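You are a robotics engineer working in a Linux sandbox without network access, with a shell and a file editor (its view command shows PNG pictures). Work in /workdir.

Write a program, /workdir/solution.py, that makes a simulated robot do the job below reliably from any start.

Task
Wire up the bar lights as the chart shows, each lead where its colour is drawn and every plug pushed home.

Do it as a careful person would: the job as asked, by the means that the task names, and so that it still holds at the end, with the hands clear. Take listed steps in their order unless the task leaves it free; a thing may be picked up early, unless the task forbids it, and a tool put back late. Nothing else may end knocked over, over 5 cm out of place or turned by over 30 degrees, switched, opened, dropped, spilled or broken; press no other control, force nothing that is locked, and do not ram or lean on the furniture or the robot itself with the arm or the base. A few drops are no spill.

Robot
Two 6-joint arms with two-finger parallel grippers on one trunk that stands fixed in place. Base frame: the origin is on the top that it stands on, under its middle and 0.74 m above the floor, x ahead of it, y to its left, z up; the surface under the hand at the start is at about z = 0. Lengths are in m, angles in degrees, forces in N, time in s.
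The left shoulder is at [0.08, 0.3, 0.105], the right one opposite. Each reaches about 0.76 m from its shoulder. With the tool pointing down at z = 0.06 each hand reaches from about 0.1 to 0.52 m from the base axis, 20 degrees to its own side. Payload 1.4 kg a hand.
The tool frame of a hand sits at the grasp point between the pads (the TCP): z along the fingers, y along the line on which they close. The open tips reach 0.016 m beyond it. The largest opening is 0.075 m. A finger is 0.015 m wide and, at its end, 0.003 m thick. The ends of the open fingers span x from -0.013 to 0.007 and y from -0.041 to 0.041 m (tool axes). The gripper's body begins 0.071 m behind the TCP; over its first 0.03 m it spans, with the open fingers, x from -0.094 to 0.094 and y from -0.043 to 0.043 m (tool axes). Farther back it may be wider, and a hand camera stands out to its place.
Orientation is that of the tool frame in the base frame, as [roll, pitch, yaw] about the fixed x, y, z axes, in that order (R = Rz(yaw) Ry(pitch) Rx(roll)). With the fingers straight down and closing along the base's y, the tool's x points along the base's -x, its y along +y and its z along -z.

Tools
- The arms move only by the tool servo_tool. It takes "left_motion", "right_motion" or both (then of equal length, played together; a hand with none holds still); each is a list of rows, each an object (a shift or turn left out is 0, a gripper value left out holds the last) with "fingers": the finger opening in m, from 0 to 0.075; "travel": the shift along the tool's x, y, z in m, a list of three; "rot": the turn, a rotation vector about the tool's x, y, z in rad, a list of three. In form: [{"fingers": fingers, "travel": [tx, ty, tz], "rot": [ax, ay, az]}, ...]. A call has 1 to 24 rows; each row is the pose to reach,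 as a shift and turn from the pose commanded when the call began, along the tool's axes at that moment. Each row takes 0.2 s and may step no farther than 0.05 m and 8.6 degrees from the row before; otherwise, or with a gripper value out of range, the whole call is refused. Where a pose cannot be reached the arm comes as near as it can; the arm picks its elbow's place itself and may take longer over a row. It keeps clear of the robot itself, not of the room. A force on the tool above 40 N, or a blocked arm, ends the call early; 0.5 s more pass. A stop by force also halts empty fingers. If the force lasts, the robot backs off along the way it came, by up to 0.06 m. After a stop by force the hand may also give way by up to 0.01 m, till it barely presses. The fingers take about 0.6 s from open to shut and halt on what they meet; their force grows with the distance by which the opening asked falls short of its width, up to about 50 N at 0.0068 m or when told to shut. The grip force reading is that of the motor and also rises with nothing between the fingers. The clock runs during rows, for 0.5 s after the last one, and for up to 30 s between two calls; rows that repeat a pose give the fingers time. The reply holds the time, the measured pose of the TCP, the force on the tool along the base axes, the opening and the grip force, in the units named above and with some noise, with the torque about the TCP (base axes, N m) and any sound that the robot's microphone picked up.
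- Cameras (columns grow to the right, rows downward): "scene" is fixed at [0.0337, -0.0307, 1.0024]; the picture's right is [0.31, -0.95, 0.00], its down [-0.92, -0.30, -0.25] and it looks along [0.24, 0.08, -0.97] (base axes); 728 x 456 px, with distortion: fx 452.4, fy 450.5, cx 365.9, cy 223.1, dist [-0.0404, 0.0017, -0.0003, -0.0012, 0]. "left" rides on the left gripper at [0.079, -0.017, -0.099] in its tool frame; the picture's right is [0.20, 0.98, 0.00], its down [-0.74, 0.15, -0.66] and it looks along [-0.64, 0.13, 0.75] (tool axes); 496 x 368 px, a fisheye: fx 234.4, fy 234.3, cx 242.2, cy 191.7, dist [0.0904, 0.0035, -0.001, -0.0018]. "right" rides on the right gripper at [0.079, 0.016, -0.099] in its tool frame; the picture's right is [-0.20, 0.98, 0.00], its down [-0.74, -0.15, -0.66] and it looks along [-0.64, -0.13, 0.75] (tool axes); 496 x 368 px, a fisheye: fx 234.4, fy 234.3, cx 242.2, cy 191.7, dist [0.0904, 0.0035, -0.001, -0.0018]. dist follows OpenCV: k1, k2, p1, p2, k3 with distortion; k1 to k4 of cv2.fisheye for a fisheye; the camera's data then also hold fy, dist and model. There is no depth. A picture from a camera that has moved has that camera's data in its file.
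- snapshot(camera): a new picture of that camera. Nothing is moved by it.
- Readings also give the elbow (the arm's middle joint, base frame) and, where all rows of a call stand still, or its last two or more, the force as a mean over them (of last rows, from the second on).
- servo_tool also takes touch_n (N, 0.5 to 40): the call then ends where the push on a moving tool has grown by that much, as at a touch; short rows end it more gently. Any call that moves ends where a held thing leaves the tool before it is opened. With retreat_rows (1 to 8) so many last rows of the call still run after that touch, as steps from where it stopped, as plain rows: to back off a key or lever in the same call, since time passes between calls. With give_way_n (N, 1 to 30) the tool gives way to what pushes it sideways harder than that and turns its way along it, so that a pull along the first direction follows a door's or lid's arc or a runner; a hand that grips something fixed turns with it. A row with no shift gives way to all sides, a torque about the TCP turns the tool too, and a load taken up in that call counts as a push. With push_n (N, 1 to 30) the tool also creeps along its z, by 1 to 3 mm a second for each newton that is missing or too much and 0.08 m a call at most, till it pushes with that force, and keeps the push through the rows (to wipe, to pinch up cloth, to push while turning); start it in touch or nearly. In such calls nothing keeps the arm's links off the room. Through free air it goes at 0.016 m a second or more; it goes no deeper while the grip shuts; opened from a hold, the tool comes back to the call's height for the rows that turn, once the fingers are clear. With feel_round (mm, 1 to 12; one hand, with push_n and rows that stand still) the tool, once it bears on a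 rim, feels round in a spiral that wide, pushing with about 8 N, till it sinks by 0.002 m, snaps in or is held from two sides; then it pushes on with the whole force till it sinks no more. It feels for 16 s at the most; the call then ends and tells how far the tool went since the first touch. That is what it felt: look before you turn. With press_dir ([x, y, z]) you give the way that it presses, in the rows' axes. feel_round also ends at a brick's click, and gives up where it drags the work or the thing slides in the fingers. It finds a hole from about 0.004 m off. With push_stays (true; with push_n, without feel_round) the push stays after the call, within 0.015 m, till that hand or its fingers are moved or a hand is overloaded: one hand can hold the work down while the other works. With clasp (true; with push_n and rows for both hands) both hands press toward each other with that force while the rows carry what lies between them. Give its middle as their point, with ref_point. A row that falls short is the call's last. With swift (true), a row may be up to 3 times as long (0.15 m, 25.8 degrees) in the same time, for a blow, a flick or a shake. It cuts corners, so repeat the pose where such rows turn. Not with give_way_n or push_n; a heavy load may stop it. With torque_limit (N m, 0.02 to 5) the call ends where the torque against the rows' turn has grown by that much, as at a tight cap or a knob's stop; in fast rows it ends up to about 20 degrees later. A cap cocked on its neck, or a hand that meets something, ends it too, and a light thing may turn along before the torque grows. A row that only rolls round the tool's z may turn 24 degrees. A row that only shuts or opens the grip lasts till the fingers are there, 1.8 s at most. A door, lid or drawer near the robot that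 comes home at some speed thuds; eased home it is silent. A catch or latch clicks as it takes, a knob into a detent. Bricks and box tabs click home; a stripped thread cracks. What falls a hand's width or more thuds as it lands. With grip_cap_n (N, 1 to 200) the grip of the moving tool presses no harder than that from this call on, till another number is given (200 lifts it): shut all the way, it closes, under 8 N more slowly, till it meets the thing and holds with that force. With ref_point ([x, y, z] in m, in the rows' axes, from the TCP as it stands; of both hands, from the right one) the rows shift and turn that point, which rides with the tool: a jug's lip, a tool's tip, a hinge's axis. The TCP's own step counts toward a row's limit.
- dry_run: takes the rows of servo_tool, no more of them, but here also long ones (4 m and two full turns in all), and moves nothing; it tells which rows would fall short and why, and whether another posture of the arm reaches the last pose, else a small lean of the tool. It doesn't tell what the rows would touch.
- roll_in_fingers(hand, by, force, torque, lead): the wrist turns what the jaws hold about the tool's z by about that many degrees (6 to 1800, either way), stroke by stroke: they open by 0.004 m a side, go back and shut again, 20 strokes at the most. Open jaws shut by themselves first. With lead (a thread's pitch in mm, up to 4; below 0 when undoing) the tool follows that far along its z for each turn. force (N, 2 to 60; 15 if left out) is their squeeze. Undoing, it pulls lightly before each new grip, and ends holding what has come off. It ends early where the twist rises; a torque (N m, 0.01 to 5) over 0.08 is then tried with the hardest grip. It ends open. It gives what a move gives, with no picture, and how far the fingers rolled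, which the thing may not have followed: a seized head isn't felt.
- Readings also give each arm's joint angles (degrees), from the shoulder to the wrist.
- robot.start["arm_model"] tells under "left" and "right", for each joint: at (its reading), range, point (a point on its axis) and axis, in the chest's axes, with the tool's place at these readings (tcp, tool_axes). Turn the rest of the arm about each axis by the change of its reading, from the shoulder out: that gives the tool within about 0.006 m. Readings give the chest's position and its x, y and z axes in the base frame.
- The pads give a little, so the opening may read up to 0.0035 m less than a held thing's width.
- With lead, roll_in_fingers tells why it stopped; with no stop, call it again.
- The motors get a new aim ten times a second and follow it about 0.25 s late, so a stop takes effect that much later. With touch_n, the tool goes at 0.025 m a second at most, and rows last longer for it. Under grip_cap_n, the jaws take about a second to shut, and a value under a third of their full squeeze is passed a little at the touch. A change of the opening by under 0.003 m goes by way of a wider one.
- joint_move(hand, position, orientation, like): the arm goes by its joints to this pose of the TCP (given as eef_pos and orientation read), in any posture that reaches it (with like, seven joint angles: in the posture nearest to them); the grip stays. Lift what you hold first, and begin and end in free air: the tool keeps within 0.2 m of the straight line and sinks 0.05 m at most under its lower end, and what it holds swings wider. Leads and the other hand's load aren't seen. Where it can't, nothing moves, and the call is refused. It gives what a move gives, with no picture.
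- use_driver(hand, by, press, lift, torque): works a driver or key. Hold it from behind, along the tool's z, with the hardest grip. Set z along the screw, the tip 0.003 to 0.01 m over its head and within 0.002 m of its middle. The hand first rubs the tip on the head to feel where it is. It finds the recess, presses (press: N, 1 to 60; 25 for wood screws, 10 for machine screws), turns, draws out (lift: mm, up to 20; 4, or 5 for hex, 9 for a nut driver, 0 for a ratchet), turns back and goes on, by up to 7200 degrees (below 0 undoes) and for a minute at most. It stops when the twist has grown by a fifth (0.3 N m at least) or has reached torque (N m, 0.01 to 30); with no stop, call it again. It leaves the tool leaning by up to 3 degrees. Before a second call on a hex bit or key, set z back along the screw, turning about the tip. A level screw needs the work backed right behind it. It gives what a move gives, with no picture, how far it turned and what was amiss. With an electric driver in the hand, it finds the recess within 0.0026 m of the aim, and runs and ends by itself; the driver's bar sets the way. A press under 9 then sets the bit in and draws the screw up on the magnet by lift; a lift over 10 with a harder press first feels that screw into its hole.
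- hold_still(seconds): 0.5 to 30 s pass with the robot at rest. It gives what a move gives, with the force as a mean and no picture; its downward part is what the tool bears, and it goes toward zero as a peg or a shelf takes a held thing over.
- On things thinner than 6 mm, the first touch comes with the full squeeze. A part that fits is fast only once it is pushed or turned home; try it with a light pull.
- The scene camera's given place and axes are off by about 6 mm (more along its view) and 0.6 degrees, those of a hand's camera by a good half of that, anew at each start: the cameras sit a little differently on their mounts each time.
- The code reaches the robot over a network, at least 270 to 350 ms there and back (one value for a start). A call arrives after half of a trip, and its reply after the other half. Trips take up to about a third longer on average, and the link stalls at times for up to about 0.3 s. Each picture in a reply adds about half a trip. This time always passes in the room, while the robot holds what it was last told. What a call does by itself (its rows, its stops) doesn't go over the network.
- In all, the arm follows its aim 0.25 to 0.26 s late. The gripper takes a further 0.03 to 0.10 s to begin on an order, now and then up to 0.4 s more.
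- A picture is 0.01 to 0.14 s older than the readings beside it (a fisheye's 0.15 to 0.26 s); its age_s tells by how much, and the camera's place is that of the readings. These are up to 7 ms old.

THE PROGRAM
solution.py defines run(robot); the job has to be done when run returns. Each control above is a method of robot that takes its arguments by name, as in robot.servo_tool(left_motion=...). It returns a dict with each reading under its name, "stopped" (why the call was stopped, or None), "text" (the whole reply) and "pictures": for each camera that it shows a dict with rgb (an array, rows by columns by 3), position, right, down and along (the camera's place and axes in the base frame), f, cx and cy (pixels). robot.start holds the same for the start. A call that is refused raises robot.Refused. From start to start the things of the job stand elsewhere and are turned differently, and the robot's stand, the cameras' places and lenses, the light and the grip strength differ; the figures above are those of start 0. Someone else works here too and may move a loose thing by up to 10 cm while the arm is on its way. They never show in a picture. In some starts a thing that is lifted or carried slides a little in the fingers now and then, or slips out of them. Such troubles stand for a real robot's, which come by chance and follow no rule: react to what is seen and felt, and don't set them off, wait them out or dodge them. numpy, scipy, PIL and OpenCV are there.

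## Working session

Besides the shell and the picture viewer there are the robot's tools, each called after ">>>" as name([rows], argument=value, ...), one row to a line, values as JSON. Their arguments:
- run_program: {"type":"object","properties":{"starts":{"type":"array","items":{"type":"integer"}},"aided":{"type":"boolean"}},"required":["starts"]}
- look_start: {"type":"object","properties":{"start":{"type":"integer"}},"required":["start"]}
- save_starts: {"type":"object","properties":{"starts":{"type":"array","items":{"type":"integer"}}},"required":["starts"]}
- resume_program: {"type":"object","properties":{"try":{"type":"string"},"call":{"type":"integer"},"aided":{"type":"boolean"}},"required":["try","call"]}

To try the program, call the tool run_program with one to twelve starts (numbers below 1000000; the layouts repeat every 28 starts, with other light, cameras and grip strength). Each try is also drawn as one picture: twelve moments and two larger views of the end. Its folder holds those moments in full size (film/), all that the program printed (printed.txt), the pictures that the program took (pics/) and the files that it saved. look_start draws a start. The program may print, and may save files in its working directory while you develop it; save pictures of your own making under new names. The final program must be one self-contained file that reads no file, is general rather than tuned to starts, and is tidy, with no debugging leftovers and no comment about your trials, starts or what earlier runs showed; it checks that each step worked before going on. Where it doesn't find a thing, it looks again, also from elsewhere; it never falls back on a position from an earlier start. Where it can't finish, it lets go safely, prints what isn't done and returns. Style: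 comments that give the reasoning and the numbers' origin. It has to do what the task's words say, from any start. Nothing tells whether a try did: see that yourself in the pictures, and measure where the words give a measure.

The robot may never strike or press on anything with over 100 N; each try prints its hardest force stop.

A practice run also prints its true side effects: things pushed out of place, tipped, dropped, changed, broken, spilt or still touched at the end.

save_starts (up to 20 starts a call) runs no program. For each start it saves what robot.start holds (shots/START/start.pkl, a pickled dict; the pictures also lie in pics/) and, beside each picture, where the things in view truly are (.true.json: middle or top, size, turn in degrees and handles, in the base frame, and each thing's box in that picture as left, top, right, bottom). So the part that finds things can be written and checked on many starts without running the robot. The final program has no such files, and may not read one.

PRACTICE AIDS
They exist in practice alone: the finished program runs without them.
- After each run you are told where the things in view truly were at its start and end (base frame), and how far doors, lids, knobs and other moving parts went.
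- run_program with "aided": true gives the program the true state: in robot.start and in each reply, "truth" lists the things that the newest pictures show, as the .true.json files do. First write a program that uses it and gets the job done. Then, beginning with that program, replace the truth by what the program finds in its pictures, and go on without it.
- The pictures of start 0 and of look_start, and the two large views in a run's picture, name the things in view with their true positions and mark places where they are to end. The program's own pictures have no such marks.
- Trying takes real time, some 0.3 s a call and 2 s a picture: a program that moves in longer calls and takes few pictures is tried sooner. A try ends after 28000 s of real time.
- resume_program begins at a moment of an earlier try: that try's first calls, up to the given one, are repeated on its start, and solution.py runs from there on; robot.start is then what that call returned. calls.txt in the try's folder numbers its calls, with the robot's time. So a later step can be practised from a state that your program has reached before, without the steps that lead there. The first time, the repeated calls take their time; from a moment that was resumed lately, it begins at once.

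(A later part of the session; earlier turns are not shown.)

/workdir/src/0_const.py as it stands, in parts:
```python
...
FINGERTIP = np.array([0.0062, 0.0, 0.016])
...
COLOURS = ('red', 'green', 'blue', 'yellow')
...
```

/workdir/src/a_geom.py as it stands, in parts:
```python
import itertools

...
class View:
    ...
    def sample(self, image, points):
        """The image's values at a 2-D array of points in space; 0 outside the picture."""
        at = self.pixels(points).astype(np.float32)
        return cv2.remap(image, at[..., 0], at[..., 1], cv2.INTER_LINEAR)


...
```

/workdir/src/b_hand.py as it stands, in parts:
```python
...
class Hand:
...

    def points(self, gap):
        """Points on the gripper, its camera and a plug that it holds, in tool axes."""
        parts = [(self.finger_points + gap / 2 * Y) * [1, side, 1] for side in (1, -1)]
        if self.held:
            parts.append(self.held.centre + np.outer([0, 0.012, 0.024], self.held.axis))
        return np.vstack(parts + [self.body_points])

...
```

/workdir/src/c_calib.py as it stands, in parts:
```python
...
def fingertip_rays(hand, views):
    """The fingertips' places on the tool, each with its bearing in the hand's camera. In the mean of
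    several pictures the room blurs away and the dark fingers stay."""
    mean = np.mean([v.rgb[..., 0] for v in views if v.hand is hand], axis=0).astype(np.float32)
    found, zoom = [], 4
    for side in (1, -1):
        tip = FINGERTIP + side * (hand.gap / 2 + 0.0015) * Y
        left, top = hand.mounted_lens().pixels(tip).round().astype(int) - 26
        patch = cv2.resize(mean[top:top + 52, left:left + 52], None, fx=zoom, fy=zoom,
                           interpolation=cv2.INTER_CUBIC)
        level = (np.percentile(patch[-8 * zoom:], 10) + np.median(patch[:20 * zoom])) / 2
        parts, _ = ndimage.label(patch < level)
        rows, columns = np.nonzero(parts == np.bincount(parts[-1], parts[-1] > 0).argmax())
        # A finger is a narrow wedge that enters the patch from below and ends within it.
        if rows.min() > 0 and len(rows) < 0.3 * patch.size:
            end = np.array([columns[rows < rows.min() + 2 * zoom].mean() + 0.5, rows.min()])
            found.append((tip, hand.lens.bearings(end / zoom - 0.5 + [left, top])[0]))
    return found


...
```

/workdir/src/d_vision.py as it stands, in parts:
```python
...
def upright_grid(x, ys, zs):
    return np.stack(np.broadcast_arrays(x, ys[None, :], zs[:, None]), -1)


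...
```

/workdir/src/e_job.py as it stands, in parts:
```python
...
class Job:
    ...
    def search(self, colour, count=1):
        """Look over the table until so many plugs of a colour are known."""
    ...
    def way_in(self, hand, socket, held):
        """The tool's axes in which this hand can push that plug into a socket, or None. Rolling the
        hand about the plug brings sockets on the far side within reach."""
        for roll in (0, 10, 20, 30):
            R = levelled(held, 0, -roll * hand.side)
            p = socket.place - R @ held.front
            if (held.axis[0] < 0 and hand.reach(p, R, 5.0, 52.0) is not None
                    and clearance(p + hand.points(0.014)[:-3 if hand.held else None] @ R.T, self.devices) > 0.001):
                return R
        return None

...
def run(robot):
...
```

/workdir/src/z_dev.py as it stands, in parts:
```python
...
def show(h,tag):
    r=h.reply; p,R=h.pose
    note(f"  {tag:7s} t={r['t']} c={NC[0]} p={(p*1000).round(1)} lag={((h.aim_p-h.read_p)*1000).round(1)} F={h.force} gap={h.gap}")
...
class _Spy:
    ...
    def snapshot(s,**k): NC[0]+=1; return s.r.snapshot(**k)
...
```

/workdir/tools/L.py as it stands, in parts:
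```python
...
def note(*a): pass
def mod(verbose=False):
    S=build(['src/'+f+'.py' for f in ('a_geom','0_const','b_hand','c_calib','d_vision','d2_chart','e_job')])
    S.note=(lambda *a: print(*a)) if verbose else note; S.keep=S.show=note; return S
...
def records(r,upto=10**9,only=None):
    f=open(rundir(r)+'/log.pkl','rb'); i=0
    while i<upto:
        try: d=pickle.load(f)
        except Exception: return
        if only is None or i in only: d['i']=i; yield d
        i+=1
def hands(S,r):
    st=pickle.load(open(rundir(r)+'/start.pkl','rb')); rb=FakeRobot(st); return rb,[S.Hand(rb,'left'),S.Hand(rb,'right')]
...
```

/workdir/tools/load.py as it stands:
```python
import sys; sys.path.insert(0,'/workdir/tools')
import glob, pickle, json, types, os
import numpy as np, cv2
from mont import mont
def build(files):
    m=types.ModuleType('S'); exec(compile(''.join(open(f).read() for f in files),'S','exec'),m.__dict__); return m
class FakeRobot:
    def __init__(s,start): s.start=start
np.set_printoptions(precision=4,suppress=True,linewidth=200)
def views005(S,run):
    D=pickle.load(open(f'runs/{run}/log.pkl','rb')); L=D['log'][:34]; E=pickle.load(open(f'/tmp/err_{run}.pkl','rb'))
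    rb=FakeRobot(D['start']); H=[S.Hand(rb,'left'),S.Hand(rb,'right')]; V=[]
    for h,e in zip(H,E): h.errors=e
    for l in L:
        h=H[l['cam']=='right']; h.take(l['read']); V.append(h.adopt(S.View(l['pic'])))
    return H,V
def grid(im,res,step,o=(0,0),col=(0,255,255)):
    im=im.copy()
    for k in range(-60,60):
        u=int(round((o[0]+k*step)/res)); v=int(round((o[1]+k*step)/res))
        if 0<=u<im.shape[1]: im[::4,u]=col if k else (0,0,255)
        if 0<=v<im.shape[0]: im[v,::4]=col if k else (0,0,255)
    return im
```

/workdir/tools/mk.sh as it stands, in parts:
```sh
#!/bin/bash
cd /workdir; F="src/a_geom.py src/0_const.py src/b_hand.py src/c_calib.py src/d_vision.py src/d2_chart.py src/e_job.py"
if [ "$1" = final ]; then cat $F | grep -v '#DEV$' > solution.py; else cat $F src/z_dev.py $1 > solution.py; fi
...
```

```bash
cd /workdir && sed -n 330,640p src/e_job.py; cat src/z_dev.py; cat tools/L.py tools/stats.py tools/lay.py
```

```text
        hand.move((p + lag, R), step=0.007)
        show(hand, 'down') #DEV
        note('   tip', (hand.pose[0] + hand.pose[1] @ FINGERTIP) * 1000, 'off', (hand.pose[0] - grip.pose(0)[0]) * 1000) #DEV
        if (hand.pose[0] - grip.pose(0)[0])[2] > 0.007:
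            raise Setback('the fingers landed on something')
        if grip.style[2]:
            hand.move((grip.pose(-sink, 0.013)[0] + lag, R), gap=0.016)
        hand.fingers(0.0)
        show(hand, 'shut') #DEV
        if not 0.009 < hand.gap < 0.0135:                        # the pads give up to 3.5 mm
            raise Setback("the fingers didn't close on the plug's body alone")
        self.failed.pop()
        p, R = hand.pose
        hand.held = Plug(plug.colour, R.T @ (plug.centre - p) * [1, 0, 1], unit(R.T @ plug.axis * [1, 0, 1]))
        note('   hold', (hand.held.centre - plain_hold('red').centre) @ attitude(0, LEAN).T * 1000, np.degrees(np.arctan2(hand.held.axis[2], -hand.held.axis[0]))) #DEV
        hand.move((p + HOVER * grip.up, R), step=0.015)
        show(hand, 'lifted') #DEV
        self.check_hold(hand)
        return hand

    def choose_spot(self, hand, socket):
        """A bare place on the table where this hand can lay its plug so that a hand which serves the
        socket can take it with the plain grip. Returns the tool's pose there."""
        held, (p, R) = hand.held, hand.pose
        takers = [each for each in self.hands if self.way_in(each, socket, plain_hold(held.colour)) is not None]
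        spots = [Plug(held.colour, np.array([self.front_x - back, y, BODY_RADIUS]), along_heading(heading))
                 for back in np.arange(0.1, 0.23, 0.02) for y in np.arange(-0.3, 0.31, 0.02)
                 for heading in range(-120, 121, 30)]
        centres, axes = np.array([s.centre for s in spots]), np.array([s.axis for s in spots])
        along, across = (a.reshape(-1, 1) for a in np.meshgrid(np.arange(-0.032, 0.033, 0.004),
                                                               np.arange(-0.024, 0.025, 0.006)))
        area = centres[:, None] + along * axes[:, None] + across * np.cross(Z, axes)[:, None] - 0.004 * Z
        costs = (np.linalg.norm(centres - p, axis=1) + np.linalg.norm(centres - socket.place, axis=1)
                 + 0.3 * np.abs(centres[:, 1]) + 0.05 * (1 - axes[:, 0]) + 6 * self.clutter(area).mean(1))
        for other in self.loose:
            costs += np.linalg.norm(centres - other.centre, axis=1) < 0.055
        for other in self.sockets:                               # the lead is 0.55 m long
            if other.filled and other.colour == held.colour:
                costs += 2 * (np.linalg.norm(centres - other.place, axis=1) > 0.4)
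        for k in np.argsort(costs):
            spot = spots[k]
            R = levelled(held, spot.heading)
            p = spot.centre - R @ held.centre
            # The taker has to manage even if the cable turns the plug a little.
            if (all(hand.reach(p + height * Z, R) is not None for height in (0, HOVER))
                    and clearance(p + hand.points(0.03) @ R.T, self.solids()) > 0.008
                    and any(all(taker.reach(*Grip(spot, GRIP_AT, LEAN, 0, skew, 0.03).pose(height)) is not None
                                for skew, height in ((-25, HOVER), (25, HOVER), (0, 0))) for taker in takers)):
                note('  spot', spot.centre, spot.heading, round(costs[k], 2)) #DEV
                return p, R
        raise Setback('no place to lay the plug down')

    def lay_down(self, hand, socket):
        """Put the held plug on a bare spot. Returns it as it is then seen to lie."""
        for look in range(3):
            p, R = self.choose_spot(hand, socket)
            now_p, now_R = hand.pose
            if look and np.linalg.norm(p + HOVER * Z - now_p) < 0.03 and np.linalg.norm(turn_of(R @ now_R.T)) < 0.2:
                break
            self.travel(hand, p + HOVER * Z, R)
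            self.look(hand)
        hand.move((p + 0.02 * Z, R), (p + 0.008 * Z, R), (p - 0.002 * Z, R), step=0.015)
        show(hand, 'laid') #DEV
        held, hand.held = hand.held, None
        hand.fingers(0.03)
        hand.move((p + HOVER * Z, R), gap=0.04)
        self.look(hand)
        near = [plug for plug in self.loose if plug.colour == held.colour
                and np.linalg.norm(plug.centre - p - R @ held.centre) < 0.04]
        if not near:
            raise Setback("the plug isn't where it was laid")
        return max(near, key=lambda plug: plug.score)

    # ---------------------------------------------------------- plugging in

    def line_up(self, hand, socket):
        """Hold the plug beside and above its socket, where the camera sees both, and measure both
        there, so that what is left of the arm's errors cancels. Returns the socket's place as this
        arm has it, or None if the plug doesn't sit well in the fingers."""
        place, measured = None, False
        for aside in (0.024, -0.03, 0.065, -0.065):
            R = self.way_in(hand, socket, hand.held)
            if R is None:
                return None
            up = np.cross(X, R[:, 1])
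            p = (socket.place - (PIN_LENGTH[socket.colour] + 0.022) * X + 0.028 * Z
                 + aside * hand.side * Y - R @ hand.held.front)
            if hand.reach(p, R) is None:
                continue
            self.travel(hand, p, R)
            view = self.look(hand)
            held = measure_held(view, hand.held)
            if held:
                hand.held, measured = held, True
            ray = ring_ray(view, socket.place)
            if ray is not None:
                place = view.p + ray * (socket.place[0] - view.p[0]) / ray[0]
                note('   ring', (place - socket.place) * 1000) #DEV
            if measured and place is not None:
                break
        if not measured or self.way_in(hand, socket, hand.held) is None:
            return None
        return socket.place if place is None else place

    def shortfall(self, hand, place):
        """From the held plug's shoulder to where it is when home."""
        p, R = hand.pose
        return place - p - R @ hand.held.front

    def find_hole(self, hand, socket, place):
        """Lead the pin into the socket. Returns whether it is in."""
        pin, R = PIN_LENGTH[socket.colour], self.way_in(hand, socket, hand.held)
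        home = place - R @ hand.held.front
        # Friction makes the hand trail its aim by a steady 1 to 3 mm as long as it keeps going the
        # same way. So it comes in short steps, and that lag is measured and added to the aim.
        lag = np.zeros(3)
        for away, gain in ((0.016, 0.0), (0.0105, 0.9), (0.006, 0.5), (0.002, 0.4)):
            hand.move((home + lag - (pin + away) * X, R), step=0.012)
            lag += gain * (self.shortfall(hand, place) - (pin + away) * X)
            note('    near', away, (self.shortfall(hand, place) - pin * X) * 1000) #DEV
            self.check_hold(hand)
        touch = home + lag - (pin - 0.004) * X
        # The hole's chamfer takes a pin from 2 mm off. If that fails, the tip circles on the face.
        circling = [(touch + 0.00028 * (k + 8) * np.array([0, np.cos(0.8 * k), np.sin(0.8 * k)]), R, X)
                    for k in range(16)]
        for search in ([], circling):
            if search:
                hand.press([(touch, R, 0 * X)] + search, place)
            hand.press([(touch, R, 0 * X), (touch + 0.002 * X, R, X)], place, 0.004)
            note('    touch', (self.shortfall(hand, place) - pin * X) * 1000, hand.force) #DEV
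            hand.press([(home + lag, R, 3 * X), (home + lag, R, 6 * X)], place, 0.012)
            note('    6N', (self.shortfall(hand, place) - pin * X) * 1000, hand.force, hand.snapped) #DEV
            # With 6 N on it, a pin that stands on the face reads as up to 4 mm deep, as the arm flexes.
            if hand.snapped or self.shortfall(hand, place)[0] < pin - 0.006:
                return True
        hand.press([(touch, R, 0 * X), (home - (pin + 0.015) * X, R, 0 * X)], place)
        return False

    def push_home(self, hand, socket, place):
        """Push until the socket snaps, which takes about 15 N; then let go and rise. Returns how far
        the plug is then seen to stand out, or None if it isn't in the socket."""
        R = self.way_in(hand, socket, hand.held)
        home = place - R @ hand.held.front - self.shortfall(hand, place) * [0, 1, 1]
        for force in (12, 17, 22, 27):
            if hand.snapped or not hand.press([(home, R, force * X)], place):
                break
            note('    push', force, self.shortfall(hand, place) * 1000, hand.force, hand.snapped, np.degrees(turn_of(hand.pose[1] @ R.T))) #DEV
        hand.press([(home, R, 0 * X)], place, 0.03)
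        note('    eased', self.shortfall(hand, place) * 1000, hand.force, hand.snapped) #DEV
        hand.held = None
        hand.aim_p, hand.aim_R = hand.read_p, hand.read_R
        hand.fingers(0.026)
        p, R = hand.pose
        up = np.cross(X, R[:, 1])
        hand.move((p + 0.02 * up - 0.003 * X, R), (p + 0.045 * up + 0.015 * Z - 0.003 * X, R))
        hand.fingers(0.05)
        socket.filled = True
        return standing_out(self.look(hand), socket.colour, place)

    def push_again(self, socket, short):
        """Take hold of a plug that stands out of its socket and push it home."""
        held = plain_hold(socket.colour)
        for hand in sorted(self.hands, key=lambda hand: -hand.side * socket.place[1]):
            R = self.way_in(hand, socket, held)
            if R is not None:
                p, up = socket.place - short * X - R @ held.front, np.cross(X, R[:, 1])
                self.travel(hand, p + 0.05 * up, R, 0.028)
                hand.move((p + 0.012 * up, R))
                hand.move((2 * p + 0.012 * up - hand.pose[0], R), step=0.007)
                hand.fingers(0.0)
                if hand.gap < 0.009:
                    raise Setback("the fingers didn't close on the plug in its socket")
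                hand.held, hand.snapped = held, False
                return self.push_home(hand, socket, socket.place)
        return short

    def connect(self, plug, socket):
        """Bring a plug to a socket and push it home, laying it down on the way as often as needed."""
        for _ in range(4):
            hand = self.pick_up(plug, socket)
            for _ in range(3):
                place = self.line_up(hand, socket)
                if place is None:
                    break
                hand.snapped = False
                if self.find_hole(hand, socket, place):
                    short = self.push_home(hand, socket, place)
                    for _ in range(2):
                        if short is not None and (short > 0.004 or not hand.snapped and short > 0.001):
                            short = self.push_again(socket, short)
                    if short is None and not hand.snapped:
                        socket.filled = False
                        raise Setback("the plug didn't stay in the socket")
                    return
            plug = self.lay_down(hand, socket)
        raise Setback("the plug wouldn't go in")

    # ---------------------------------------------------------- the order of the work

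    def socket_for(self, plug):
        """Of a lead's two sockets, the plug that goes first takes the one on the side that its cable
        comes from; the other plug then passes in front of it and the lead makes no loop."""
        empty = [s for s in self.sockets if s.colour == plug.colour and not s.filled]
        return min(empty, key=lambda s: (s.tries > TRIES, s.place[1] * plug.axis[1]))

    def under(self, socket, plug):
        """Another loose plug that would end up beneath the one in this socket, if any."""
        for colour in COLOURS:
            for other in self.loose_plugs(colour):
                if (other is not plug and other.centre[0] > self.front_x - 0.075
                        and abs(other.centre[1] - socket.place[1]) < 0.04):
                    return other
        return None

    def next_step(self, colours):
        """Deal with one plug. Those nearest to the devices go first, before cables hang over them."""
        plugs = [plug for colour in colours for plug in self.loose_plugs(colour)]
        plug = max(plugs, key=lambda plug: plug.centre[0] - 0.03 * self.socket_for(plug).tries)
        plug = self.under(self.socket_for(plug), plug) or plug
        socket = self.socket_for(plug)
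        socket.tries += 1
        note(f'== {socket} try {socket.tries} plug', plug.centre, plug.heading, 'socket', socket.place) #DEV
        if self.under(socket, plug) and socket.tries < 3:
            self.lay_down(self.pick_up(plug, None), socket)
        else:
            self.connect(plug, socket)

    def inspect(self):
        """Look at every plug from above, and push again any that stands out."""
        view = None
        for socket in self.sockets:
            if not socket.filled:
                continue
            short = None
            for aside in (-0.025, 0.03):
                y = socket.place[1] + aside
                if view is None or abs(view.p[1] - socket.place[1]) > 0.05 or aside > 0:
                    hand = self.hands[int(y < 0)]
                    self.travel(hand, np.array([self.front_x - 0.02, y, 0.115]),
                                attitude(0, 20, -10 * hand.side * (abs(y) < 0.1)), WIDE)
                    view = self.look(hand)
                short = standing_out(view, socket.colour, socket.place)
                if short is not None and short < 0.004:
                    break
            if short is not None and short >= 0.004:
                short, view = self.push_again(socket, short), None
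            socket.filled = short is not None
            socket.short = short

    def wire_up(self):
        self.survey()
        for colour in COLOURS:
            self.search(colour)
        for _ in range(3):
            while True:
                wanted = [s for s in self.sockets if not s.filled and s.tries <= TRIES]
                if not wanted:
                    break
                try:
                    colours = {s.colour for s in wanted if self.loose_plugs(s.colour)}
                    unseen = [s for s in wanted if s.colour not in colours and (s.tries < 2 or not colours)]
                    if unseen:
                        unseen[0].tries += 1
                        self.search(unseen[0].colour)
                    else:
                        self.next_step(colours)
                except Setback as setback:
                    print(f'Trying again: {setback}.')
                    note('!! SETBACK', setback) #DEV
                    if self.working:
                        self.let_go(self.working)
                        self.look(self.working)
            self.inspect()
            if all(s.filled or s.tries > TRIES for s in self.sockets):
                return


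TRIES = 8


def run(robot):
    job = Job(robot)
    try:
        job.wire_up()
    except (Setback, robot.Refused) as trouble:
        print(f'Gave up: {trouble}.')
    if job.working:
        job.let_go(job.working)
        job.park(job.working)
    if not job.sockets:
        print('Not done: no lead is plugged in.')
    for socket in job.sockets:
        if not socket.filled:
            print(f'Not done: {socket} has no plug pushed home.')


import pickle, time, traceback
TXT=open('log.txt','w',buffering=1); LOGF=open('log.pkl','wb'); NV=[0]; RB=[None]; NC=[0]
np.set_printoptions(precision=3,suppress=True,linewidth=250)
def note(*a): print(*[x.round(1) if isinstance(x,np.ndarray) and np.abs(x).max()>1.5 else (round(float(x),3) if isinstance(x,float) else x) for x in a],file=TXT)
def show(h,tag):
    r=h.reply; p,R=h.pose
    note(f"  {tag:7s} t={r['t']} c={NC[0]} p={(p*1000).round(1)} lag={((h.aim_p-h.read_p)*1000).round(1)} F={h.force} gap={h.gap}")
def keep(v,tag):
    d={k:x for k,x in v.__dict__.items() if k not in('hand','free','colour_maps','held','rgb')}
    d['held']=v.held and (v.held.colour,v.held.centre,v.held.axis); d['png']=cv2.imencode('.png',v.rgb)[1]
    pickle.dump(dict(tag=tag,hand=v.hand.name,errors=v.hand.errors,call=NC[0],**d),LOGF); LOGF.flush()
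    if tag!='survey': note(f'  [view {NV[0]} {v.hand.name[0]} {tag} c={NC[0]}]',v.tool_p*1000)
    NV[0]+=1
class _Spy:
    def __init__(s,r): s.r=r; s.start=r.start; s.Refused=r.Refused
    def snapshot(s,**k): NC[0]+=1; return s.r.snapshot(**k)
    def servo_tool(s,**k):
        NC[0]+=1; r=s.r.servo_tool(**k)
        ex=[f'{a}' if b is True or a.startswith('heard') else f'{a}: {b}' for a,b in r.items() if a not in('text','truth','pictures','t','stops so far') and b is not None and not a.startswith(('left_','right_','chest','stopped in')) and 'allow a turn' not in a]
        if ex: note('      ** call',NC[0],r['t'],str(ex)[:260])
        return r
_run=run
def run(robot):
    pickle.dump(robot.start,open('start.pkl','wb')); t=time.time()
    try: _run(_Spy(robot))
    except Exception: note(traceback.format_exc()); raise
    finally: note('END real',time.time()-t,'cpu',time.process_time())
import sys; sys.path.insert(0,'/workdir/tools')
from load import *
def note(*a): pass
def mod(verbose=False):
    S=build(['src/'+f+'.py' for f in ('a_geom','0_const','b_hand','c_calib','d_vision','d2_chart','e_job')])
    S.note=(lambda *a: print(*a)) if verbose else note; S.keep=S.show=note; return S
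def rundir(r): return sorted(glob.glob(f'/workdir/runs/{r}'if 'start' in r else f'/workdir/runs/{r}*'))[-1]
def records(r,upto=10**9,only=None):
    f=open(rundir(r)+'/log.pkl','rb'); i=0
    while i<upto:
        try: d=pickle.load(f)
        except Exception: return
        if only is None or i in only: d['i']=i; yield d
        i+=1
def hands(S,r):
    st=pickle.load(open(rundir(r)+'/start.pkl','rb')); rb=FakeRobot(st); return rb,[S.Hand(rb,'left'),S.Hand(rb,'right')]
def view(S,d,H):
    v=S.View.__new__(S.View); v.__dict__.update(d); v.rgb=cv2.imdecode(d['png'],1); del v.png; v.hand=H[d['hand']=='right']
    v.hand.errors=d['errors']; v.held=d['held'] and S.Plug(*d['held']); return v
if __name__=='__main__':   # L.py run mode idx...
    mode=sys.argv[2]; idx=[]
    for a in sys.argv[3:]: idx+=list(range(int(a.split('-')[0]),int(a.split('-')[-1])+1))
    D={d['i']:d for d in records(sys.argv[1],max(idx)+1,set(idx))}; ims=[]
    sc={'z':2.0,'m':1.5,'f':0.8,'b':1.5,'s':0.53}[mode]; idx=[i for i in idx if i in D]
    for i in idx:
        im=cv2.imdecode(D[i]['png'],1)[...,::-1]
        if mode=='z': im=im[80:240,145:345]
        if mode=='m': im=im[20:250,112:378]
        ims.append(cv2.resize(im[::-1,::-1],None,fx=sc,fy=sc,interpolation=cv2.INTER_CUBIC if sc>1 else cv2.INTER_AREA))
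    mont(ims,{'z':4,'m':4,'f':4,'b':2,'s':6}[mode],'/workdir/v/a.png',1,[f"{i} {D[i]['hand'][0]} {D[i]['tag']}" for i in idx])
import re,sys,numpy as np,collections
np.set_printoptions(precision=1,suppress=True,linewidth=200)
def nums(s): return [float(x) for x in re.findall(r'-?\d+\.?\d*(?:e-?\d+)?',s)]
for f in sys.argv[1:]:
    L=open(f).read().split('\n'); hand=None; R=collections.defaultdict(list); spot=None
    for i,l in enumerate(L):
        if l.startswith('  grip'): hand=l.split()[1]; st=nums(l)
        if l.startswith('   stereo'): n=nums(l); R['stereo dxyz,dh,tilt,share '+hand].append(n[:4]+[n[4]*57,n[5]*100,n[8]])
        if l.startswith('   tip') and st[1]==35 and st[2]==0: n=nums(l); R['tipz, off, Fz '+hand].append([n[2]]+n[3:6]+[nums(L[i-1].split('F=')[1])[2]])
        if l.startswith('   hold') and st[1]==35 and st[2]==0 and st[0]==-0.01 and st[3]<90: R['hold '+hand].append(nums(l))
        if l.startswith('  shut'): R['gap'].append([nums(l)[-1]*1000])
    print(f)
    for k,v in sorted(R.items()): v=np.array(v); print(' ',k,len(v),'med',np.median(v,0),'p10',np.percentile(v,10,0),'p90',np.percentile(v,90,0))
    print(' ',collections.Counter(l for l in L if l.startswith('!!')).most_common())
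    print(' ',collections.Counter(re.sub(r'[\d.]+','',l)[:150] for l in L if '** call' in l).most_common(6))
import sys; sys.path.insert(0,'/workdir/tools')
from geo import *
def layout(i):
    T=truth(i); out={}
    for col in ('red','green','blue','yellow'):
        L=[t for t in T if t['name']==col+' lead']; P=[np.array(t['centre']) for t in T if t['name']==col+' plug']
        if not L: continue
        C=np.array(L[0]['corners']); pl=[]
        for p in P:
            c=C[np.argmin(np.linalg.norm(C-p,axis=1))]; pl.append((p,np.degrees(np.arctan2(p[1]-c[1],p[0]-c[0]))))
        out[col]=(pl,C)
    return out
if __name__=='__main__':
    from mont import mont
    ims=[]; BGR=dict(red=(0,0,230),green=(0,170,0),blue=(230,80,0),yellow=(0,190,230))
    for i in range(28):
        im=np.full((170,400,3),255,np.uint8); f=lambda p:(int(200-p[1]*400),int(170-(p[0]-0.08)*400))
        cv2.line(im,f([0.451,.5]),f([0.451,-.5]),(0,0,0),1)
        for col,(pl,C) in layout(i).items():
            cv2.polylines(im,[np.array([f(c) for c in C])],False,BGR[col],1)
            for p,h in pl:
                a=np.array([np.cos(np.radians(h)),np.sin(np.radians(h)),0]); cv2.line(im,f(p-a*.014),f(p+a*.014),BGR[col],4)
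        ims.append(im)
    mont(ims,4,'/workdir/v/a.png',1,[str(i) for i in range(28)])
```

View /workdir/start0/pics/000_scene.png

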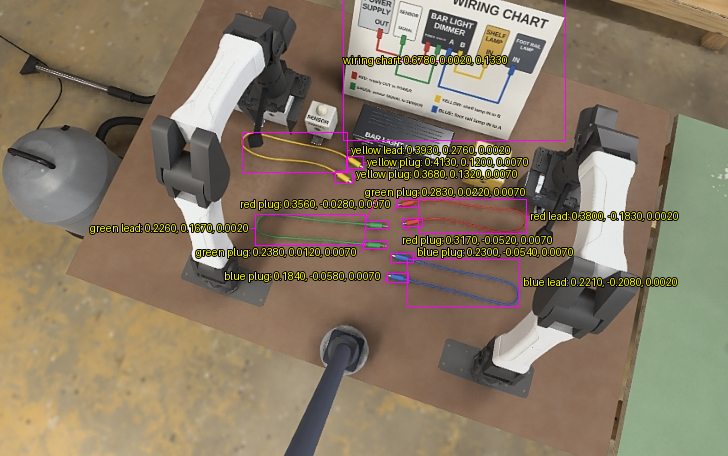

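```bash
cd /workdir && python3 - <<'E'
import re
def sub(f,a,b,n=1):
    s=open(f).read(); assert s.count(a)>=1,(f,a); open(f,'w').write(s.replace(a,b) if n==0 else s.replace(a,b,n))
sub('src/b_hand.py','''    def points(self, gap):
        """Points on the gripper, its camera and a plug that it holds, in tool axes."""
        parts = [(self.finger_points + gap / 2 * Y) * [1, side, 1] for side in (1, -1)]
        if self.held:
''','''    def points(self, gap, with_plug=True):
        """Points on the gripper, its camera and a plug that it holds, in tool axes."""
        parts = [(self.finger_points + gap / 2 * Y) * [1, side, 1] for side in (1, -1)]
        if self.held and with_plug:
''')
sub('src/e_job.py','hand.points(0.014)[:-3 if hand.held else None] @ R.T','hand.points(0.014, False) @ R.T')
sub('src/c_calib.py','''        tip = FINGERTIP + side * (hand.gap / 2 + 0.0015) * Y
''','''        # The last 3 mm of a finger are too thin and too rounded to show.
        tip = FINGERTIP - 0.003 * Z + side * (hand.gap / 2 + 0.0015) * Y
''')
sub('src/z_dev.py',"    def snapshot(s,**k): NC[0]+=1; return s.r.snapshot(**k)","    def snapshot(s,**k):\n        if time.time()-T0>LIMIT[0] or NC[0]>LIMIT[1]: raise RuntimeError('dev cut-off')\n        NC[0]+=1; return s.r.snapshot(**k)")
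sub('src/z_dev.py',"TXT=open(","T0=time.time(); LIMIT=[900,320]\nTXT=open(")
E
sed -n 1,60p runs/012_start0/log.txt | cut -c1-260; grep -n "force" runs/012_start0/log.txt | head; cat runs/012_start0/calls.txt | head -5; ls runs/012_start0
```

```text
survey 0.89 [[ 0.449  0.339  0.037]
 [ 0.45   0.224  0.036]
 [ 0.45   0.107  0.036]
 [ 0.45   0.055  0.036]
 [ 0.449  0.003  0.038]
 [ 0.449 -0.049  0.037]
 [ 0.449 -0.175  0.037]
 [ 0.449 -0.3    0.039]] ['red', 'green', 'red', 'green', 'blue', 'yellow', 'yellow', 'blue'] [array([ 0.001, -0.005,  0.005, -0.053, -0.003,  0.039, -0.001, -0.002, -0.003,  0.004,  0.003, -0.008,  0.034,  0.049,  0.031,  0.   , -0.001,  0.   ]), array([ 0.01
   loose y(366,133,-106|0.94)
   loose y(366,133,-106|0.94)
   loose y(366,133,-106|0.94)
   loose y(366,133,-106|0.94) r(355,-29,122|0.87)
   loose y(366,133,-106|0.94) r(355,-29,122|0.87)
   loose y(366,133,-106|0.94) y(413,117,-101|0.81) r(318,-53,121|0.94) r(357,-30,121|0.94)
   loose y(413,117,-101|0.81) r(318,-53,121|0.94) r(357,-30,121|0.94) y(365,132,-106|0.93) g(281,23,-77|0.94) g(236,12,-77|0.94) b(229,-57,95|0.89) b(183,-62,95|0.89)
   loose y(413,117,-101|0.81) r(318,-53,121|0.94) r(357,-30,121|0.94) y(365,132,-106|0.93) g(281,23,-77|0.94) g(236,12,-77|0.94) b(182,-60,96|0.89) b(228,-56,95|0.89)
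   loose y(413,117,-101|0.81) r(318,-53,121|0.94) r(357,-30,121|0.94) y(365,132,-106|0.93) g(281,23,-77|0.94) g(236,12,-77|0.94) b(182,-60,96|0.89) b(228,-56,95|0.89)
   loose r(318,-53,121|0.94) r(357,-30,121|0.94) y(365,132,-106|0.93) g(281,23,-77|0.94) g(236,12,-77|0.94) b(182,-60,96|0.89) b(228,-56,95|0.89) y(409,122,-107|0.90)
   loose r(318,-53,121|0.94) r(357,-30,121|0.94) y(365,132,-106|0.93) g(281,23,-77|0.94) g(236,12,-77|0.94) b(182,-60,96|0.89) b(228,-56,95|0.89) y(409,122,-107|0.90)
   loose r(318,-53,121|0.94) r(357,-30,121|0.94) y(365,132,-106|0.93) g(281,23,-77|0.94) g(236,12,-77|0.94) b(182,-60,96|0.89) b(228,-56,95|0.89) y(409,122,-107|0.90)
   loose r(318,-53,121|0.94) r(357,-30,121|0.94) y(365,132,-106|0.93) g(281,23,-77|0.94) g(236,12,-77|0.94) b(182,-60,96|0.89) b(228,-56,95|0.89) y(409,122,-107|0.90)
   loose r(318,-53,121|0.94) r(357,-30,121|0.94) y(365,132,-106|0.93) g(281,23,-77|0.94) g(236,12,-77|0.94) y(409,122,-107|0.90) b(182,-58,96|0.94) b(227,-54,95|0.94)
   loose r(318,-53,121|0.94) r(357,-30,121|0.94) y(365,132,-106|0.93) g(281,23,-77|0.94) g(236,12,-77|0.94) y(409,122,-107|0.90) b(182,-58,96|0.94) b(227,-54,95|0.94)
   loose r(318,-53,121|0.94) r(357,-30,121|0.94) y(365,132,-106|0.93) g(281,23,-77|0.94) g(236,12,-77|0.94) y(409,122,-107|0.90) b(182,-58,96|0.94) b(227,-54,95|0.94)
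== socket 6 from the left (yellow) try 1 plug [0.409 0.122 0.006] -107.044 socket [ 0.449 -0.049  0.037]
  grip left (-0.01, 35.0, 12, 18, 0.03) 1.15
  [view 18 l look c=40] [392.9 135.   80.2]
   loose r(318,-53,121|0.94) r(357,-30,121|0.94) g(281,23,-77|0.94) g(236,12,-77|0.94) b(182,-58,96|0.94) b(227,-54,95|0.94) y(364,130,-105|0.94) y(409,119,-107|0.94)
  grip left (-0.01, 35.0, 0, 18, 0.03) 0.4
  low     t=70.2 c=41 p=[411.4 131.1  36.6] lag=[-1.5  1.5 -4. ] F=[ 0.9 -0.2  1.7] gap=0.0299
  [view 19 l low c=42] [410.1 131.1  36.9]
   stereo [ 1.7 -4.3 -3. ] [-1.069  0.026] 0.667 [410.2 114.5   3.5]
  down    t=72.4 c=43 p=[411.8 130.1  17.1] lag=[-1.4 -0.3 -5.5] F=[-2.3  0.7  3.9] gap=0.0303
   tip [411.9 125.9   0.5] off [-0.   1.8  3.4]
  shut    t=73.6 c=44 p=[409.9 129.9  16.9] lag=[ 0.6 -0.1 -5.3] F=[-0.6  0.3  2.4] gap=0.0113
   hold [ 1.2  0.  -3.3] 33.839
  lifted  t=75.5 c=45 p=[409.4 131.3  72.9] lag=[ 0.5 -1.3  4. ] F=[-0.2 -0.1 -2.5] gap=0.0113
  spot [0.349 0.04  0.006] 0.0 0.28
  [view 20 l look c=47] [334.4  39.9  81.5]
   loose g(236,12,-77|0.94) b(182,-58,96|0.94) b(227,-54,95|0.94) y(381,97,-37|0.94) r(316,-52,121|0.89) r(354,-28,122|0.87) g(282,24,-76|0.72)
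  spot [0.349 0.04  0.006] 0.0 0.23
  laid    t=84.5 c=48 p=[333.9  39.5  19.5] lag=[ 0.2  0.5 -1.5] F=[1.1 0.2 1.3] gap=0.0112
  [view 21 l look c=51] [333.5  41.5  76. ]
   loose g(236,12,-77|0.94) b(182,-58,96|0.94) b(227,-54,95|0.94) y(349,36,-51|0.94) y(384,95,-41|0.93) r(316,-52,121|0.89) r(355,-28,122|0.87) g(282,24,-76|0.94)
  grip left (-0.01, 35.0, 0, 0, 0.03) 0.0
  [view 22 l look c=53] [338.9  46.5  78.6]
   loose g(236,12,-77|0.94) b(182,-58,96|0.94) r(316,-52,121|0.89) r(355,-28,122|0.87) y(348,36,-51|0.95) y(382,95,-40|0.94) g(281,23,-76|0.95) b(228,-57,95|0.88)
  grip left (-0.01, 35.0, 0, 0, 0.03) 0.0
  low     t=92.9 c=54 p=[339.2  45.8  34.7] lag=[-0.6  1.3 -2.1] F=[-2.3  1.9  1.9] gap=0.0304
  [view 23 l low c=55] [338.7  46.2  34.7]
   stereo [ 0.361 -0.314 -0.29 ] [-0.032 -0.008] 0.867 [348.   35.9   6.2]
  down    t=95.0 c=56 p=[339.   47.3  18.1] lag=[-0.4  0.8 -3.8] F=[-0.9  1.2  3.8] gap=0.0304
   tip [341.7  44.1   1.4] off [-0.1  0.5  1.7]
  shut    t=96.4 c=57 p=[337.9  45.8  17.9] lag=[ 0.7  2.4 -3.6] F=[-0.2 -1.1  1. ] gap=0.0117
   hold [-0.1  0.  -1.6] 35.85
  lifted  t=98.3 c=58 p=[336.2  47.1  73.8] lag=[ 1.8 -1.3  4.2] F=[-0.4  0.7 -1.6] gap=0.0117
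  spot [ 0.269 -0.1    0.006] 0.0 0.39
  [view 24 l look c=60] [254.6 -99.2  76.5]
   loose r(316,-52,121|0.89) r(355,-28,122|0.87) y(382,95,-40|0.94) g(281,23,-76|0.95) y(397,75,-16|0.90) g(240,15,-74|0.92) b(186,-56,96|0.94) b(232,-53,96|0.92)
  spot [ 0.289 -0.12   0.006] 0.0 0.29
348:      ** call 261 449.9 ["stopped: stopped in row 7 (left hand): the force on the tool changed by as much as was asked; the commanded pose now lies on the row's line, as far along as the tool got"]
467:      ** call 342 609.9 ["stopped: stopped in row 7 (right hand): the force on the tool changed by as much as was asked; the commanded pose now lies on the row's line, as far along as the tool got"]
1122:      ** call 793 1382.0 ["stopped: stopped in row 7 (right hand): the force on the tool changed by as much as was asked; the commanded pose now lies on the row's line, as far along as the tool got"]
1473:      ** call 1035 1861.9 ["stopped: stopped in row 7 (left hand): the force on the tool changed by as much as was asked; the commanded pose now lies on the row's line, as far along as the tool got"]
1538:      ** call 1079 1990.3 ["stopped: stopped in row 7 (left hand): the force on the tool changed by as much as was asked; the commanded pose now lies on the row's line, as far along as the tool got"]
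1555:      ** call 1091 2030.8 ["stopped: stopped in row 7 (right hand): the force on the tool changed by as much as was asked; the commanded pose now lies on the row's line, as far along as the tool got"]
1572:      ** call 1103 2067.8 ["stopped: stopped in row 7 (left hand): the force on the tool changed by as much as was asked; the commanded pose now lies on the row's line, as far along as the tool got"]
2078:      ** call 1452 2666.5 ["stopped: stopped in row 7 (left hand): the force on the tool changed by as much as was asked; the commanded pose now lies on the row's line, as far along as the tool got"]
2151:      ** call 1503 2803.3 ['stopped: stopped in row 5 (right hand): the force on the tool passed its limit at 40 N (the readings are from after the stop); the commanded pose is now the measured one']
3856:      ** call 2683 4739.3 ["stopped: stopped in row 7 (left hand): the force on the tool changed by as much as was asked; the commanded pose now lies on the row's line, as far along as the tool got"]
1 1.9 s servo_tool
2 2.1 s snapshot
3 4.6 s servo_tool
4 4.9 s snapshot
5 7.1 s servo_tool
calls.txt
film
film.png
log.pkl
log.txt
printed.txt
solution.py
start.pkl
```

```bash
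cd /workdir && python3 tools/L.py 012_start14 b 1 10 && python3 -c "
import json,glob
for i in range(0,28,3):
    T=json.load(open(glob.glob(f'shots/{i}/pics/*scene*.true.json')[0]))
    T=T if isinstance(T,list) else T.get('things',T)
    print(i,[t for t in T if 'chart' in t['name']])
"
```

```text
0 [{'name': 'wiring chart', 'centre': [0.678, 0.002, 0.133], 'size': [0.42, 0.193, 0.265], 'yaw': -89.0, 'tilt': 0, 'foot_top_z': [0.0, 0.265], 'box': [343, -19, 565, 140]}]
3 [{'name': 'wiring chart', 'centre': [0.674, 0.089, 0.133], 'size': [0.42, 0.193, 0.265], 'yaw': -92.0, 'tilt': 0, 'foot_top_z': [0.0, 0.265], 'box': [450, -17, 693, 246]}]
6 [{'name': 'wiring chart', 'centre': [0.686, 0.041, 0.133], 'size': [0.42, 0.193, 0.265], 'yaw': -90.0, 'tilt': 0, 'foot_top_z': [0.0, 0.265], 'box': [362, -21, 581, 157]}]
9 [{'name': 'wiring chart', 'centre': [0.681, 0.012, 0.133], 'size': [0.42, 0.193, 0.265], 'yaw': -87.0, 'tilt': 0, 'foot_top_z': [0.0, 0.265], 'box': [350, -19, 575, 140]}]
12 [{'name': 'wiring chart', 'centre': [0.675, 0.018, 0.133], 'size': [0.42, 0.193, 0.265], 'yaw': -88.0, 'tilt': 0, 'foot_top_z': [0.0, 0.265], 'box': [388, -19, 614, 173]}]
15 [{'name': 'wiring chart', 'centre': [0.683, -0.016, 0.133], 'size': [0.42, 0.193, 0.265], 'yaw': -90.0, 'tilt': 0, 'foot_top_z': [0.0, 0.265], 'box': [359, -19, 587, 150]}]
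18 [{'name': 'wiring chart', 'centre': [0.674, 0.007, 0.133], 'size': [0.42, 0.193, 0.265], 'yaw': -92.0, 'tilt': 0, 'foot_top_z': [0.0, 0.265], 'box': [370, -19, 598, 167]}]
21 [{'name': 'wiring chart', 'centre': [0.658, 0.084, 0.133], 'size': [0.42, 0.193, 0.265], 'yaw': -85.0, 'tilt': 0, 'foot_top_z': [0.0, 0.265], 'box': [247, 25, 442, 151]}]
24 [{'name': 'wiring chart', 'centre': [0.666, 0.03, 0.133], 'size': [0.42, 0.193, 0.265], 'yaw': -89.0, 'tilt': 0, 'foot_top_z': [0.0, 0.265], 'box': [343, -19, 569, 143]}]
27 [{'name': 'wiring chart', 'centre': [0.67, -0.013, 0.133], 'size': [0.42, 0.193, 0.265], 'yaw': -84.0, 'tilt': 0, 'foot_top_z': [0.0, 0.265], 'box': [160, -19, 383, 168]}]
```

View /workdir/v/a.png

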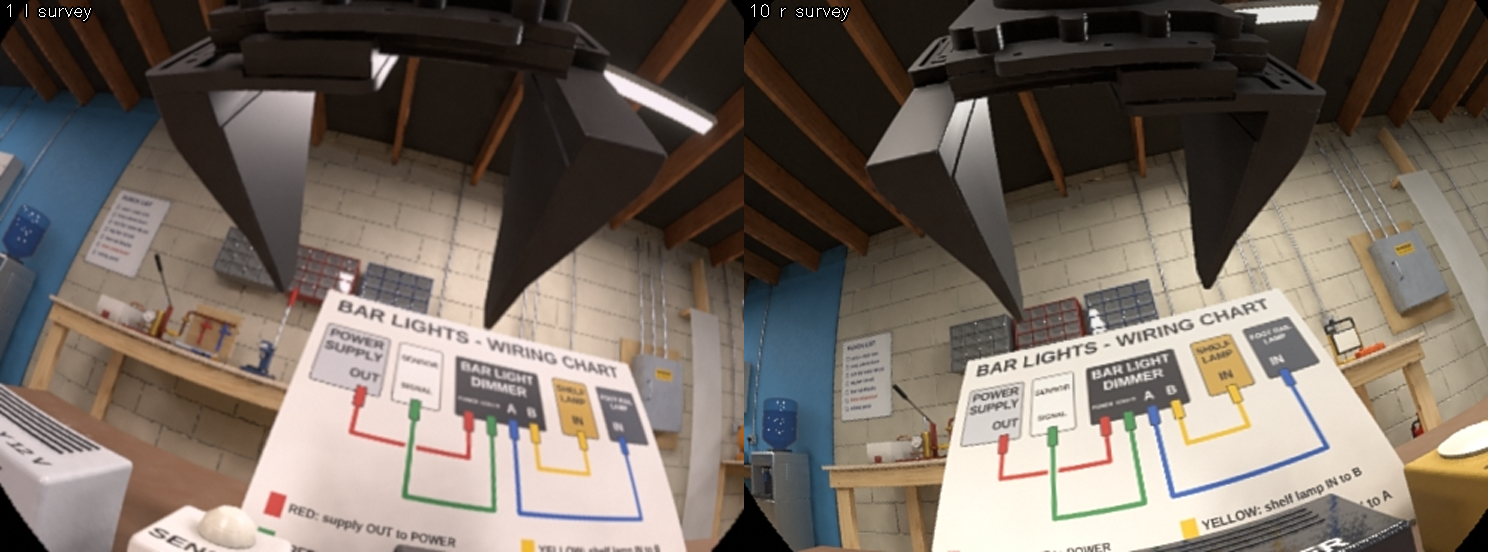

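```bash
cd /workdir && cat > src/d2_chart.py <<'E'


# ------------------------------------------------------------------ reading the chart

def read_chart(views, front_x):
    """The colours of the eight lead ends on the chart from left to right, or None. The chart draws
    the devices in the order in which they stand, with the leads hanging from them; so a level line
    just below the devices crosses all eight ends, with bare paper between them."""
    ys, zs = np.arange(0.45, -0.45, -0.001), np.arange(0.06, 0.28, 0.002)
    eight_ends = re.compile(r'p{6}' + 8 * r'\.{0,5}([0-3]{2,16})\.{0,5}p{3,}')
    votes = collections.Counter()
    for view, slant in itertools.product(views, np.arange(-0.12, 0.121, 0.02)):
        # The chart stands about 0.23 m behind the sockets; one that is turned looks slanted.
        grid = upright_grid(front_x + 0.23, ys, zs) + slant * ys[:, None] * Z
        image = np.log(view.sample(view.rgb, grid) + 12.0)
        middle = image[:, 250:-250].reshape(-1, 3)
        image -= np.median(middle[middle.min(1) >= np.percentile(middle.min(1), 75)], axis=0)
        r, g, b = np.moveaxis(image, -1, 0)                      # now relative to the paper's colour
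        inks = np.array([r - np.maximum(g, b) - 0.22, g - np.maximum(r, b) - 0.1,
                         b - np.maximum(r, g) - 0.12, np.minimum(r, g) - b - 0.22])
        marks = np.where(image.min(-1) > -0.35, 'p', '.')
        marks[inks.max(0) > 0] = inks.argmax(0).astype(str)[inks.max(0) > 0]
        for found in filter(None, (eight_ends.search(''.join(line)) for line in marks)):
            ends = tuple(COLOURS[int(max(run, key=run.count))] for run in found.groups())
            votes[ends] += all(ends.count(colour) == 2 for colour in COLOURS)
    note('chart', votes) #DEV
    ends, count = max(votes.items(), key=lambda vote: vote[1], default=(None, 0))
    return ends if count >= max(5, 0.8 * votes.total()) else None
E
sed -i 's/^import itertools$/import collections\nimport itertools\nimport re/' src/a_geom.py
python3 --version
cat > /tmp/t.py <<'E'
import sys,time; sys.path.insert(0,'/workdir/tools')
from L import *
S=mod(True)
for r in ('012_start0','012_start14'):
    rb,H=hands(S,r); V=[view(S,d,H) for d in records(r,18)]
    for i in (1,10,0,2,3,9,11):
        t=time.time(); print(i,S.read_chart([V[i]],0.45),round(time.time()-t,2))
E
python3 /tmp/t.py
```

```text
Python 3.13.15
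chart Counter({('red', 'green', 'red', 'green', 'blue', 'yellow', 'yellow', 'blue'): 106, ('red', 'green', 'red', 'red', 'green', 'blue', 'yellow', 'yellow'): 0})
1 ('red', 'green', 'red', 'green', 'blue', 'yellow', 'yellow', 'blue') 0.89
chart Counter({('red', 'green', 'red', 'green', 'blue', 'yellow', 'yellow', 'blue'): 138, ('yellow', 'green', 'red', 'green', 'blue', 'yellow', 'yellow', 'blue'): 0})
10 ('red', 'green', 'red', 'green', 'blue', 'yellow', 'yellow', 'blue') 0.88
chart Counter({('red', 'green', 'red', 'red', 'green', 'blue', 'yellow', 'yellow'): 0})
0 None 0.86
chart Counter()
2 None 0.86
chart Counter()
3 None 0.87
chart Counter({('red', 'red', 'green', 'red', 'green', 'blue', 'yellow', 'yellow'): 0})
9 None 0.88
chart Counter()
11 None 0.87
chart Counter({('red', 'green', 'red', 'green', 'blue', 'yellow', 'yellow', 'blue'): 124, ('red', 'green', 'red', 'red', 'green', 'blue', 'yellow', 'yellow'): 0})
1 ('red', 'green', 'red', 'green', 'blue', 'yellow', 'yellow', 'blue') 0.89
chart Counter({('red', 'green', 'red', 'green', 'blue', 'yellow', 'yellow', 'blue'): 138})
10 ('red', 'green', 'red', 'green', 'blue', 'yellow', 'yellow', 'blue') 0.88
chart Counter()
0 None 0.89
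chart Counter()
2 None 0.86
chart Counter()
3 None 0.86
chart Counter()
9 None 0.86
chart Counter()
11 None 0.84
```

```bash
cd /workdir && sed -n 2128,2160p runs/012_start0/log.txt | grep -v "^   loose" | cut -c1-220; echo; grep -n -A14 "view 273 " runs/012_start14/log.txt | grep -v " loose" | cut -c1-200;  grep -n -B3 -A8 "view 281 " runs/012_start14/log.txt | grep -v " loose" | cut -c1-200
```

```text
== socket 6 from the left (yellow) try 9 plug [ 0.355 -0.138  0.006] -9.973 socket [ 0.449 -0.049  0.037]
  grip right (-0.01, 35.0, 0, 0, 0.03) 0.0
  [view 465 r look c=1491] [ 339.9 -138.1   69.6]
  grip right (-0.01, 35.0, 0, 0, 0.03) 0.0
  low     t=2782.0 c=1492 p=[ 339.9 -141.4   28. ] lag=[2.1 3.3 4.3] F=[0.2 0.  1.8] gap=0.0295
  [view 466 r low c=1493] [ 340.1 -141.7   28.8]
   stereo [-0.516  0.111  0.301] [-0.316  0.005] 0.883 [ 355.4 -140.5    6.8]
  down    t=2784.0 c=1494 p=[ 341.6 -139.8   18. ] lag=[ 2.3  5.3 -3.7] F=[-3.1 -2.1 10.2] gap=0.0293
   tip [ 345.4 -140.8    1.3] off [ 0. -2.  1.]
  shut    t=2785.4 c=1495 p=[ 343.2 -136.4   18. ] lag=[ 0.5  1.9 -3.6] F=[-2.3 -0.9  6.7] gap=0.0117
   hold [-1.345  0.    -1.11 ] 34.807
  lifted  t=2787.3 c=1496 p=[ 339.4 -139.9   68.5] lag=[4.  3.3 9.9] F=[-0.4 -0.8 -2. ] gap=0.0117
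  spot [ 0.289 -0.04   0.006] 0.0 0.3
  [view 467 r look c=1498] [273.8 -47.   71. ]
  spot [ 0.289 -0.04   0.006] -30.0 0.26
  [view 468 r look c=1500] [275.5 -41.7  70.6]
  spot [ 0.269 -0.08   0.006] 0.0 0.3
  [view 469 r look c=1502] [255.2 -85.   71.1]
      ** call 1503 2803.3 ['stopped: stopped in row 5 (right hand): the force on the tool passed its limit at 40 N (the readings are from after the stop); the commanded pose is now the measured one']
  laid    t=2803.3 c=1503 p=[253.5 -82.7  19. ] lag=[0. 0. 0.] F=[ 0.7 -1.   0.7] gap=0.0117
  [view 470 r look c=1506] [257.6 -81.2  76. ]
  grip right (-0.01, 35.0, 0, 0, 0.03) 0.0
  [view 471 r look c=1508] [261.6 -86.3  76.3]
  grip right (-0.01, 35.0, 0, 0, 0.03) 0.0
  low     t=2810.8 c=1509 p=[260.9 -83.1  33.9] lag=[-0.2  0.5 -1.5] F=[0.7 0.9 3. ] gap=0.0303
  [view 472 r low c=1510] [261.6 -83.2  33.4]

1224:  [view 273 r low c=859] [ 216.1 -168.6   41.5]
1225-   stereo [ 0.6  5.9 -3.7] [0.443 0.003] 0.767 [ 213.6 -150.9    2.8]
1226-  down    t=1475.8 c=860 p=[ 221.6 -164.9   24.7] lag=[ -9.5  -3.3 -10.6] F=[ 0.7 -1.8  2.5] gap=0.0302
1227-   tip [ 220.1 -159.9    8.4] off [9.  0.4 8.4]
1228-!! SETBACK the fingers landed on something
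1229-  [view 274 r look c=863] [ 222.9 -168.6   75.7]
1231-== socket 3 from the left (red) try 5 plug [0.342 0.051 0.006] 56.509 socket [0.45  0.009 0.037]
1232-  grip right (-0.01, 35.0, 0, 0, 0.03) 3.03
1233-  [view 275 r look c=865] [323.3  37.1  65.8]
1235-  grip right (-0.01, 35.0, 0, 0, 0.03) 3.03
1236-  low     t=1497.7 c=866 p=[321.9  39.7  23.9] lag=[12.   0.2  8.9] F=[-0.1 -0.8  1.7] gap=0.03
1237-  [view 276 r low c=867] [322.9  40.2  23.5]
1238-   stereo [-1.02  -1.109  0.813] [0.487 0.013] 0.549 [340.6  50.6   7.3]
1255-  grip right (-0.013000000000000001, 35.0, 12, 0, 0.03) 3.24
1256-  low     t=1556.5 c=881 p=[ 214.6 -176.1   30. ] lag=[-0.8  1.4  6.2] F=[ 0.5 -0.6  0. ] gap=0.0297
1257:  [view 281 r low c=882] [ 215.5 -175.9   30. ]
1258-   stereo [ 0.5  4.3 -2.6] [ 0.104 -0.02 ] 0.683 [ 212.8 -152.2    3.9]
1259-  down    t=1558.7 c=883 p=[ 214.4 -171.5   19.2] lag=[-4.5  3.7 -3.7] F=[ 1.1 -3.9 14.4] gap=0.0295
1260-   tip [ 212.3 -167.     2.7] off [ 3.3 -2.   1.7]
1261-  shut    t=1561.4 c=885 p=[ 219.  -162.4   17.4] lag=[-9.5 -5.3 -3.7] F=[-1.1 -2.1 10.3] gap=0.003
1262-!! SETBACK the fingers didn't close on the plug's body alone
1263-  [view 282 r look c=888] [ 220.6 -168.1   71.1]
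1265-== socket 3 from the left (red) try 6 plug [0.35  0.06  0.006] 59.714 socket [0.45  0.009 0.037]
```

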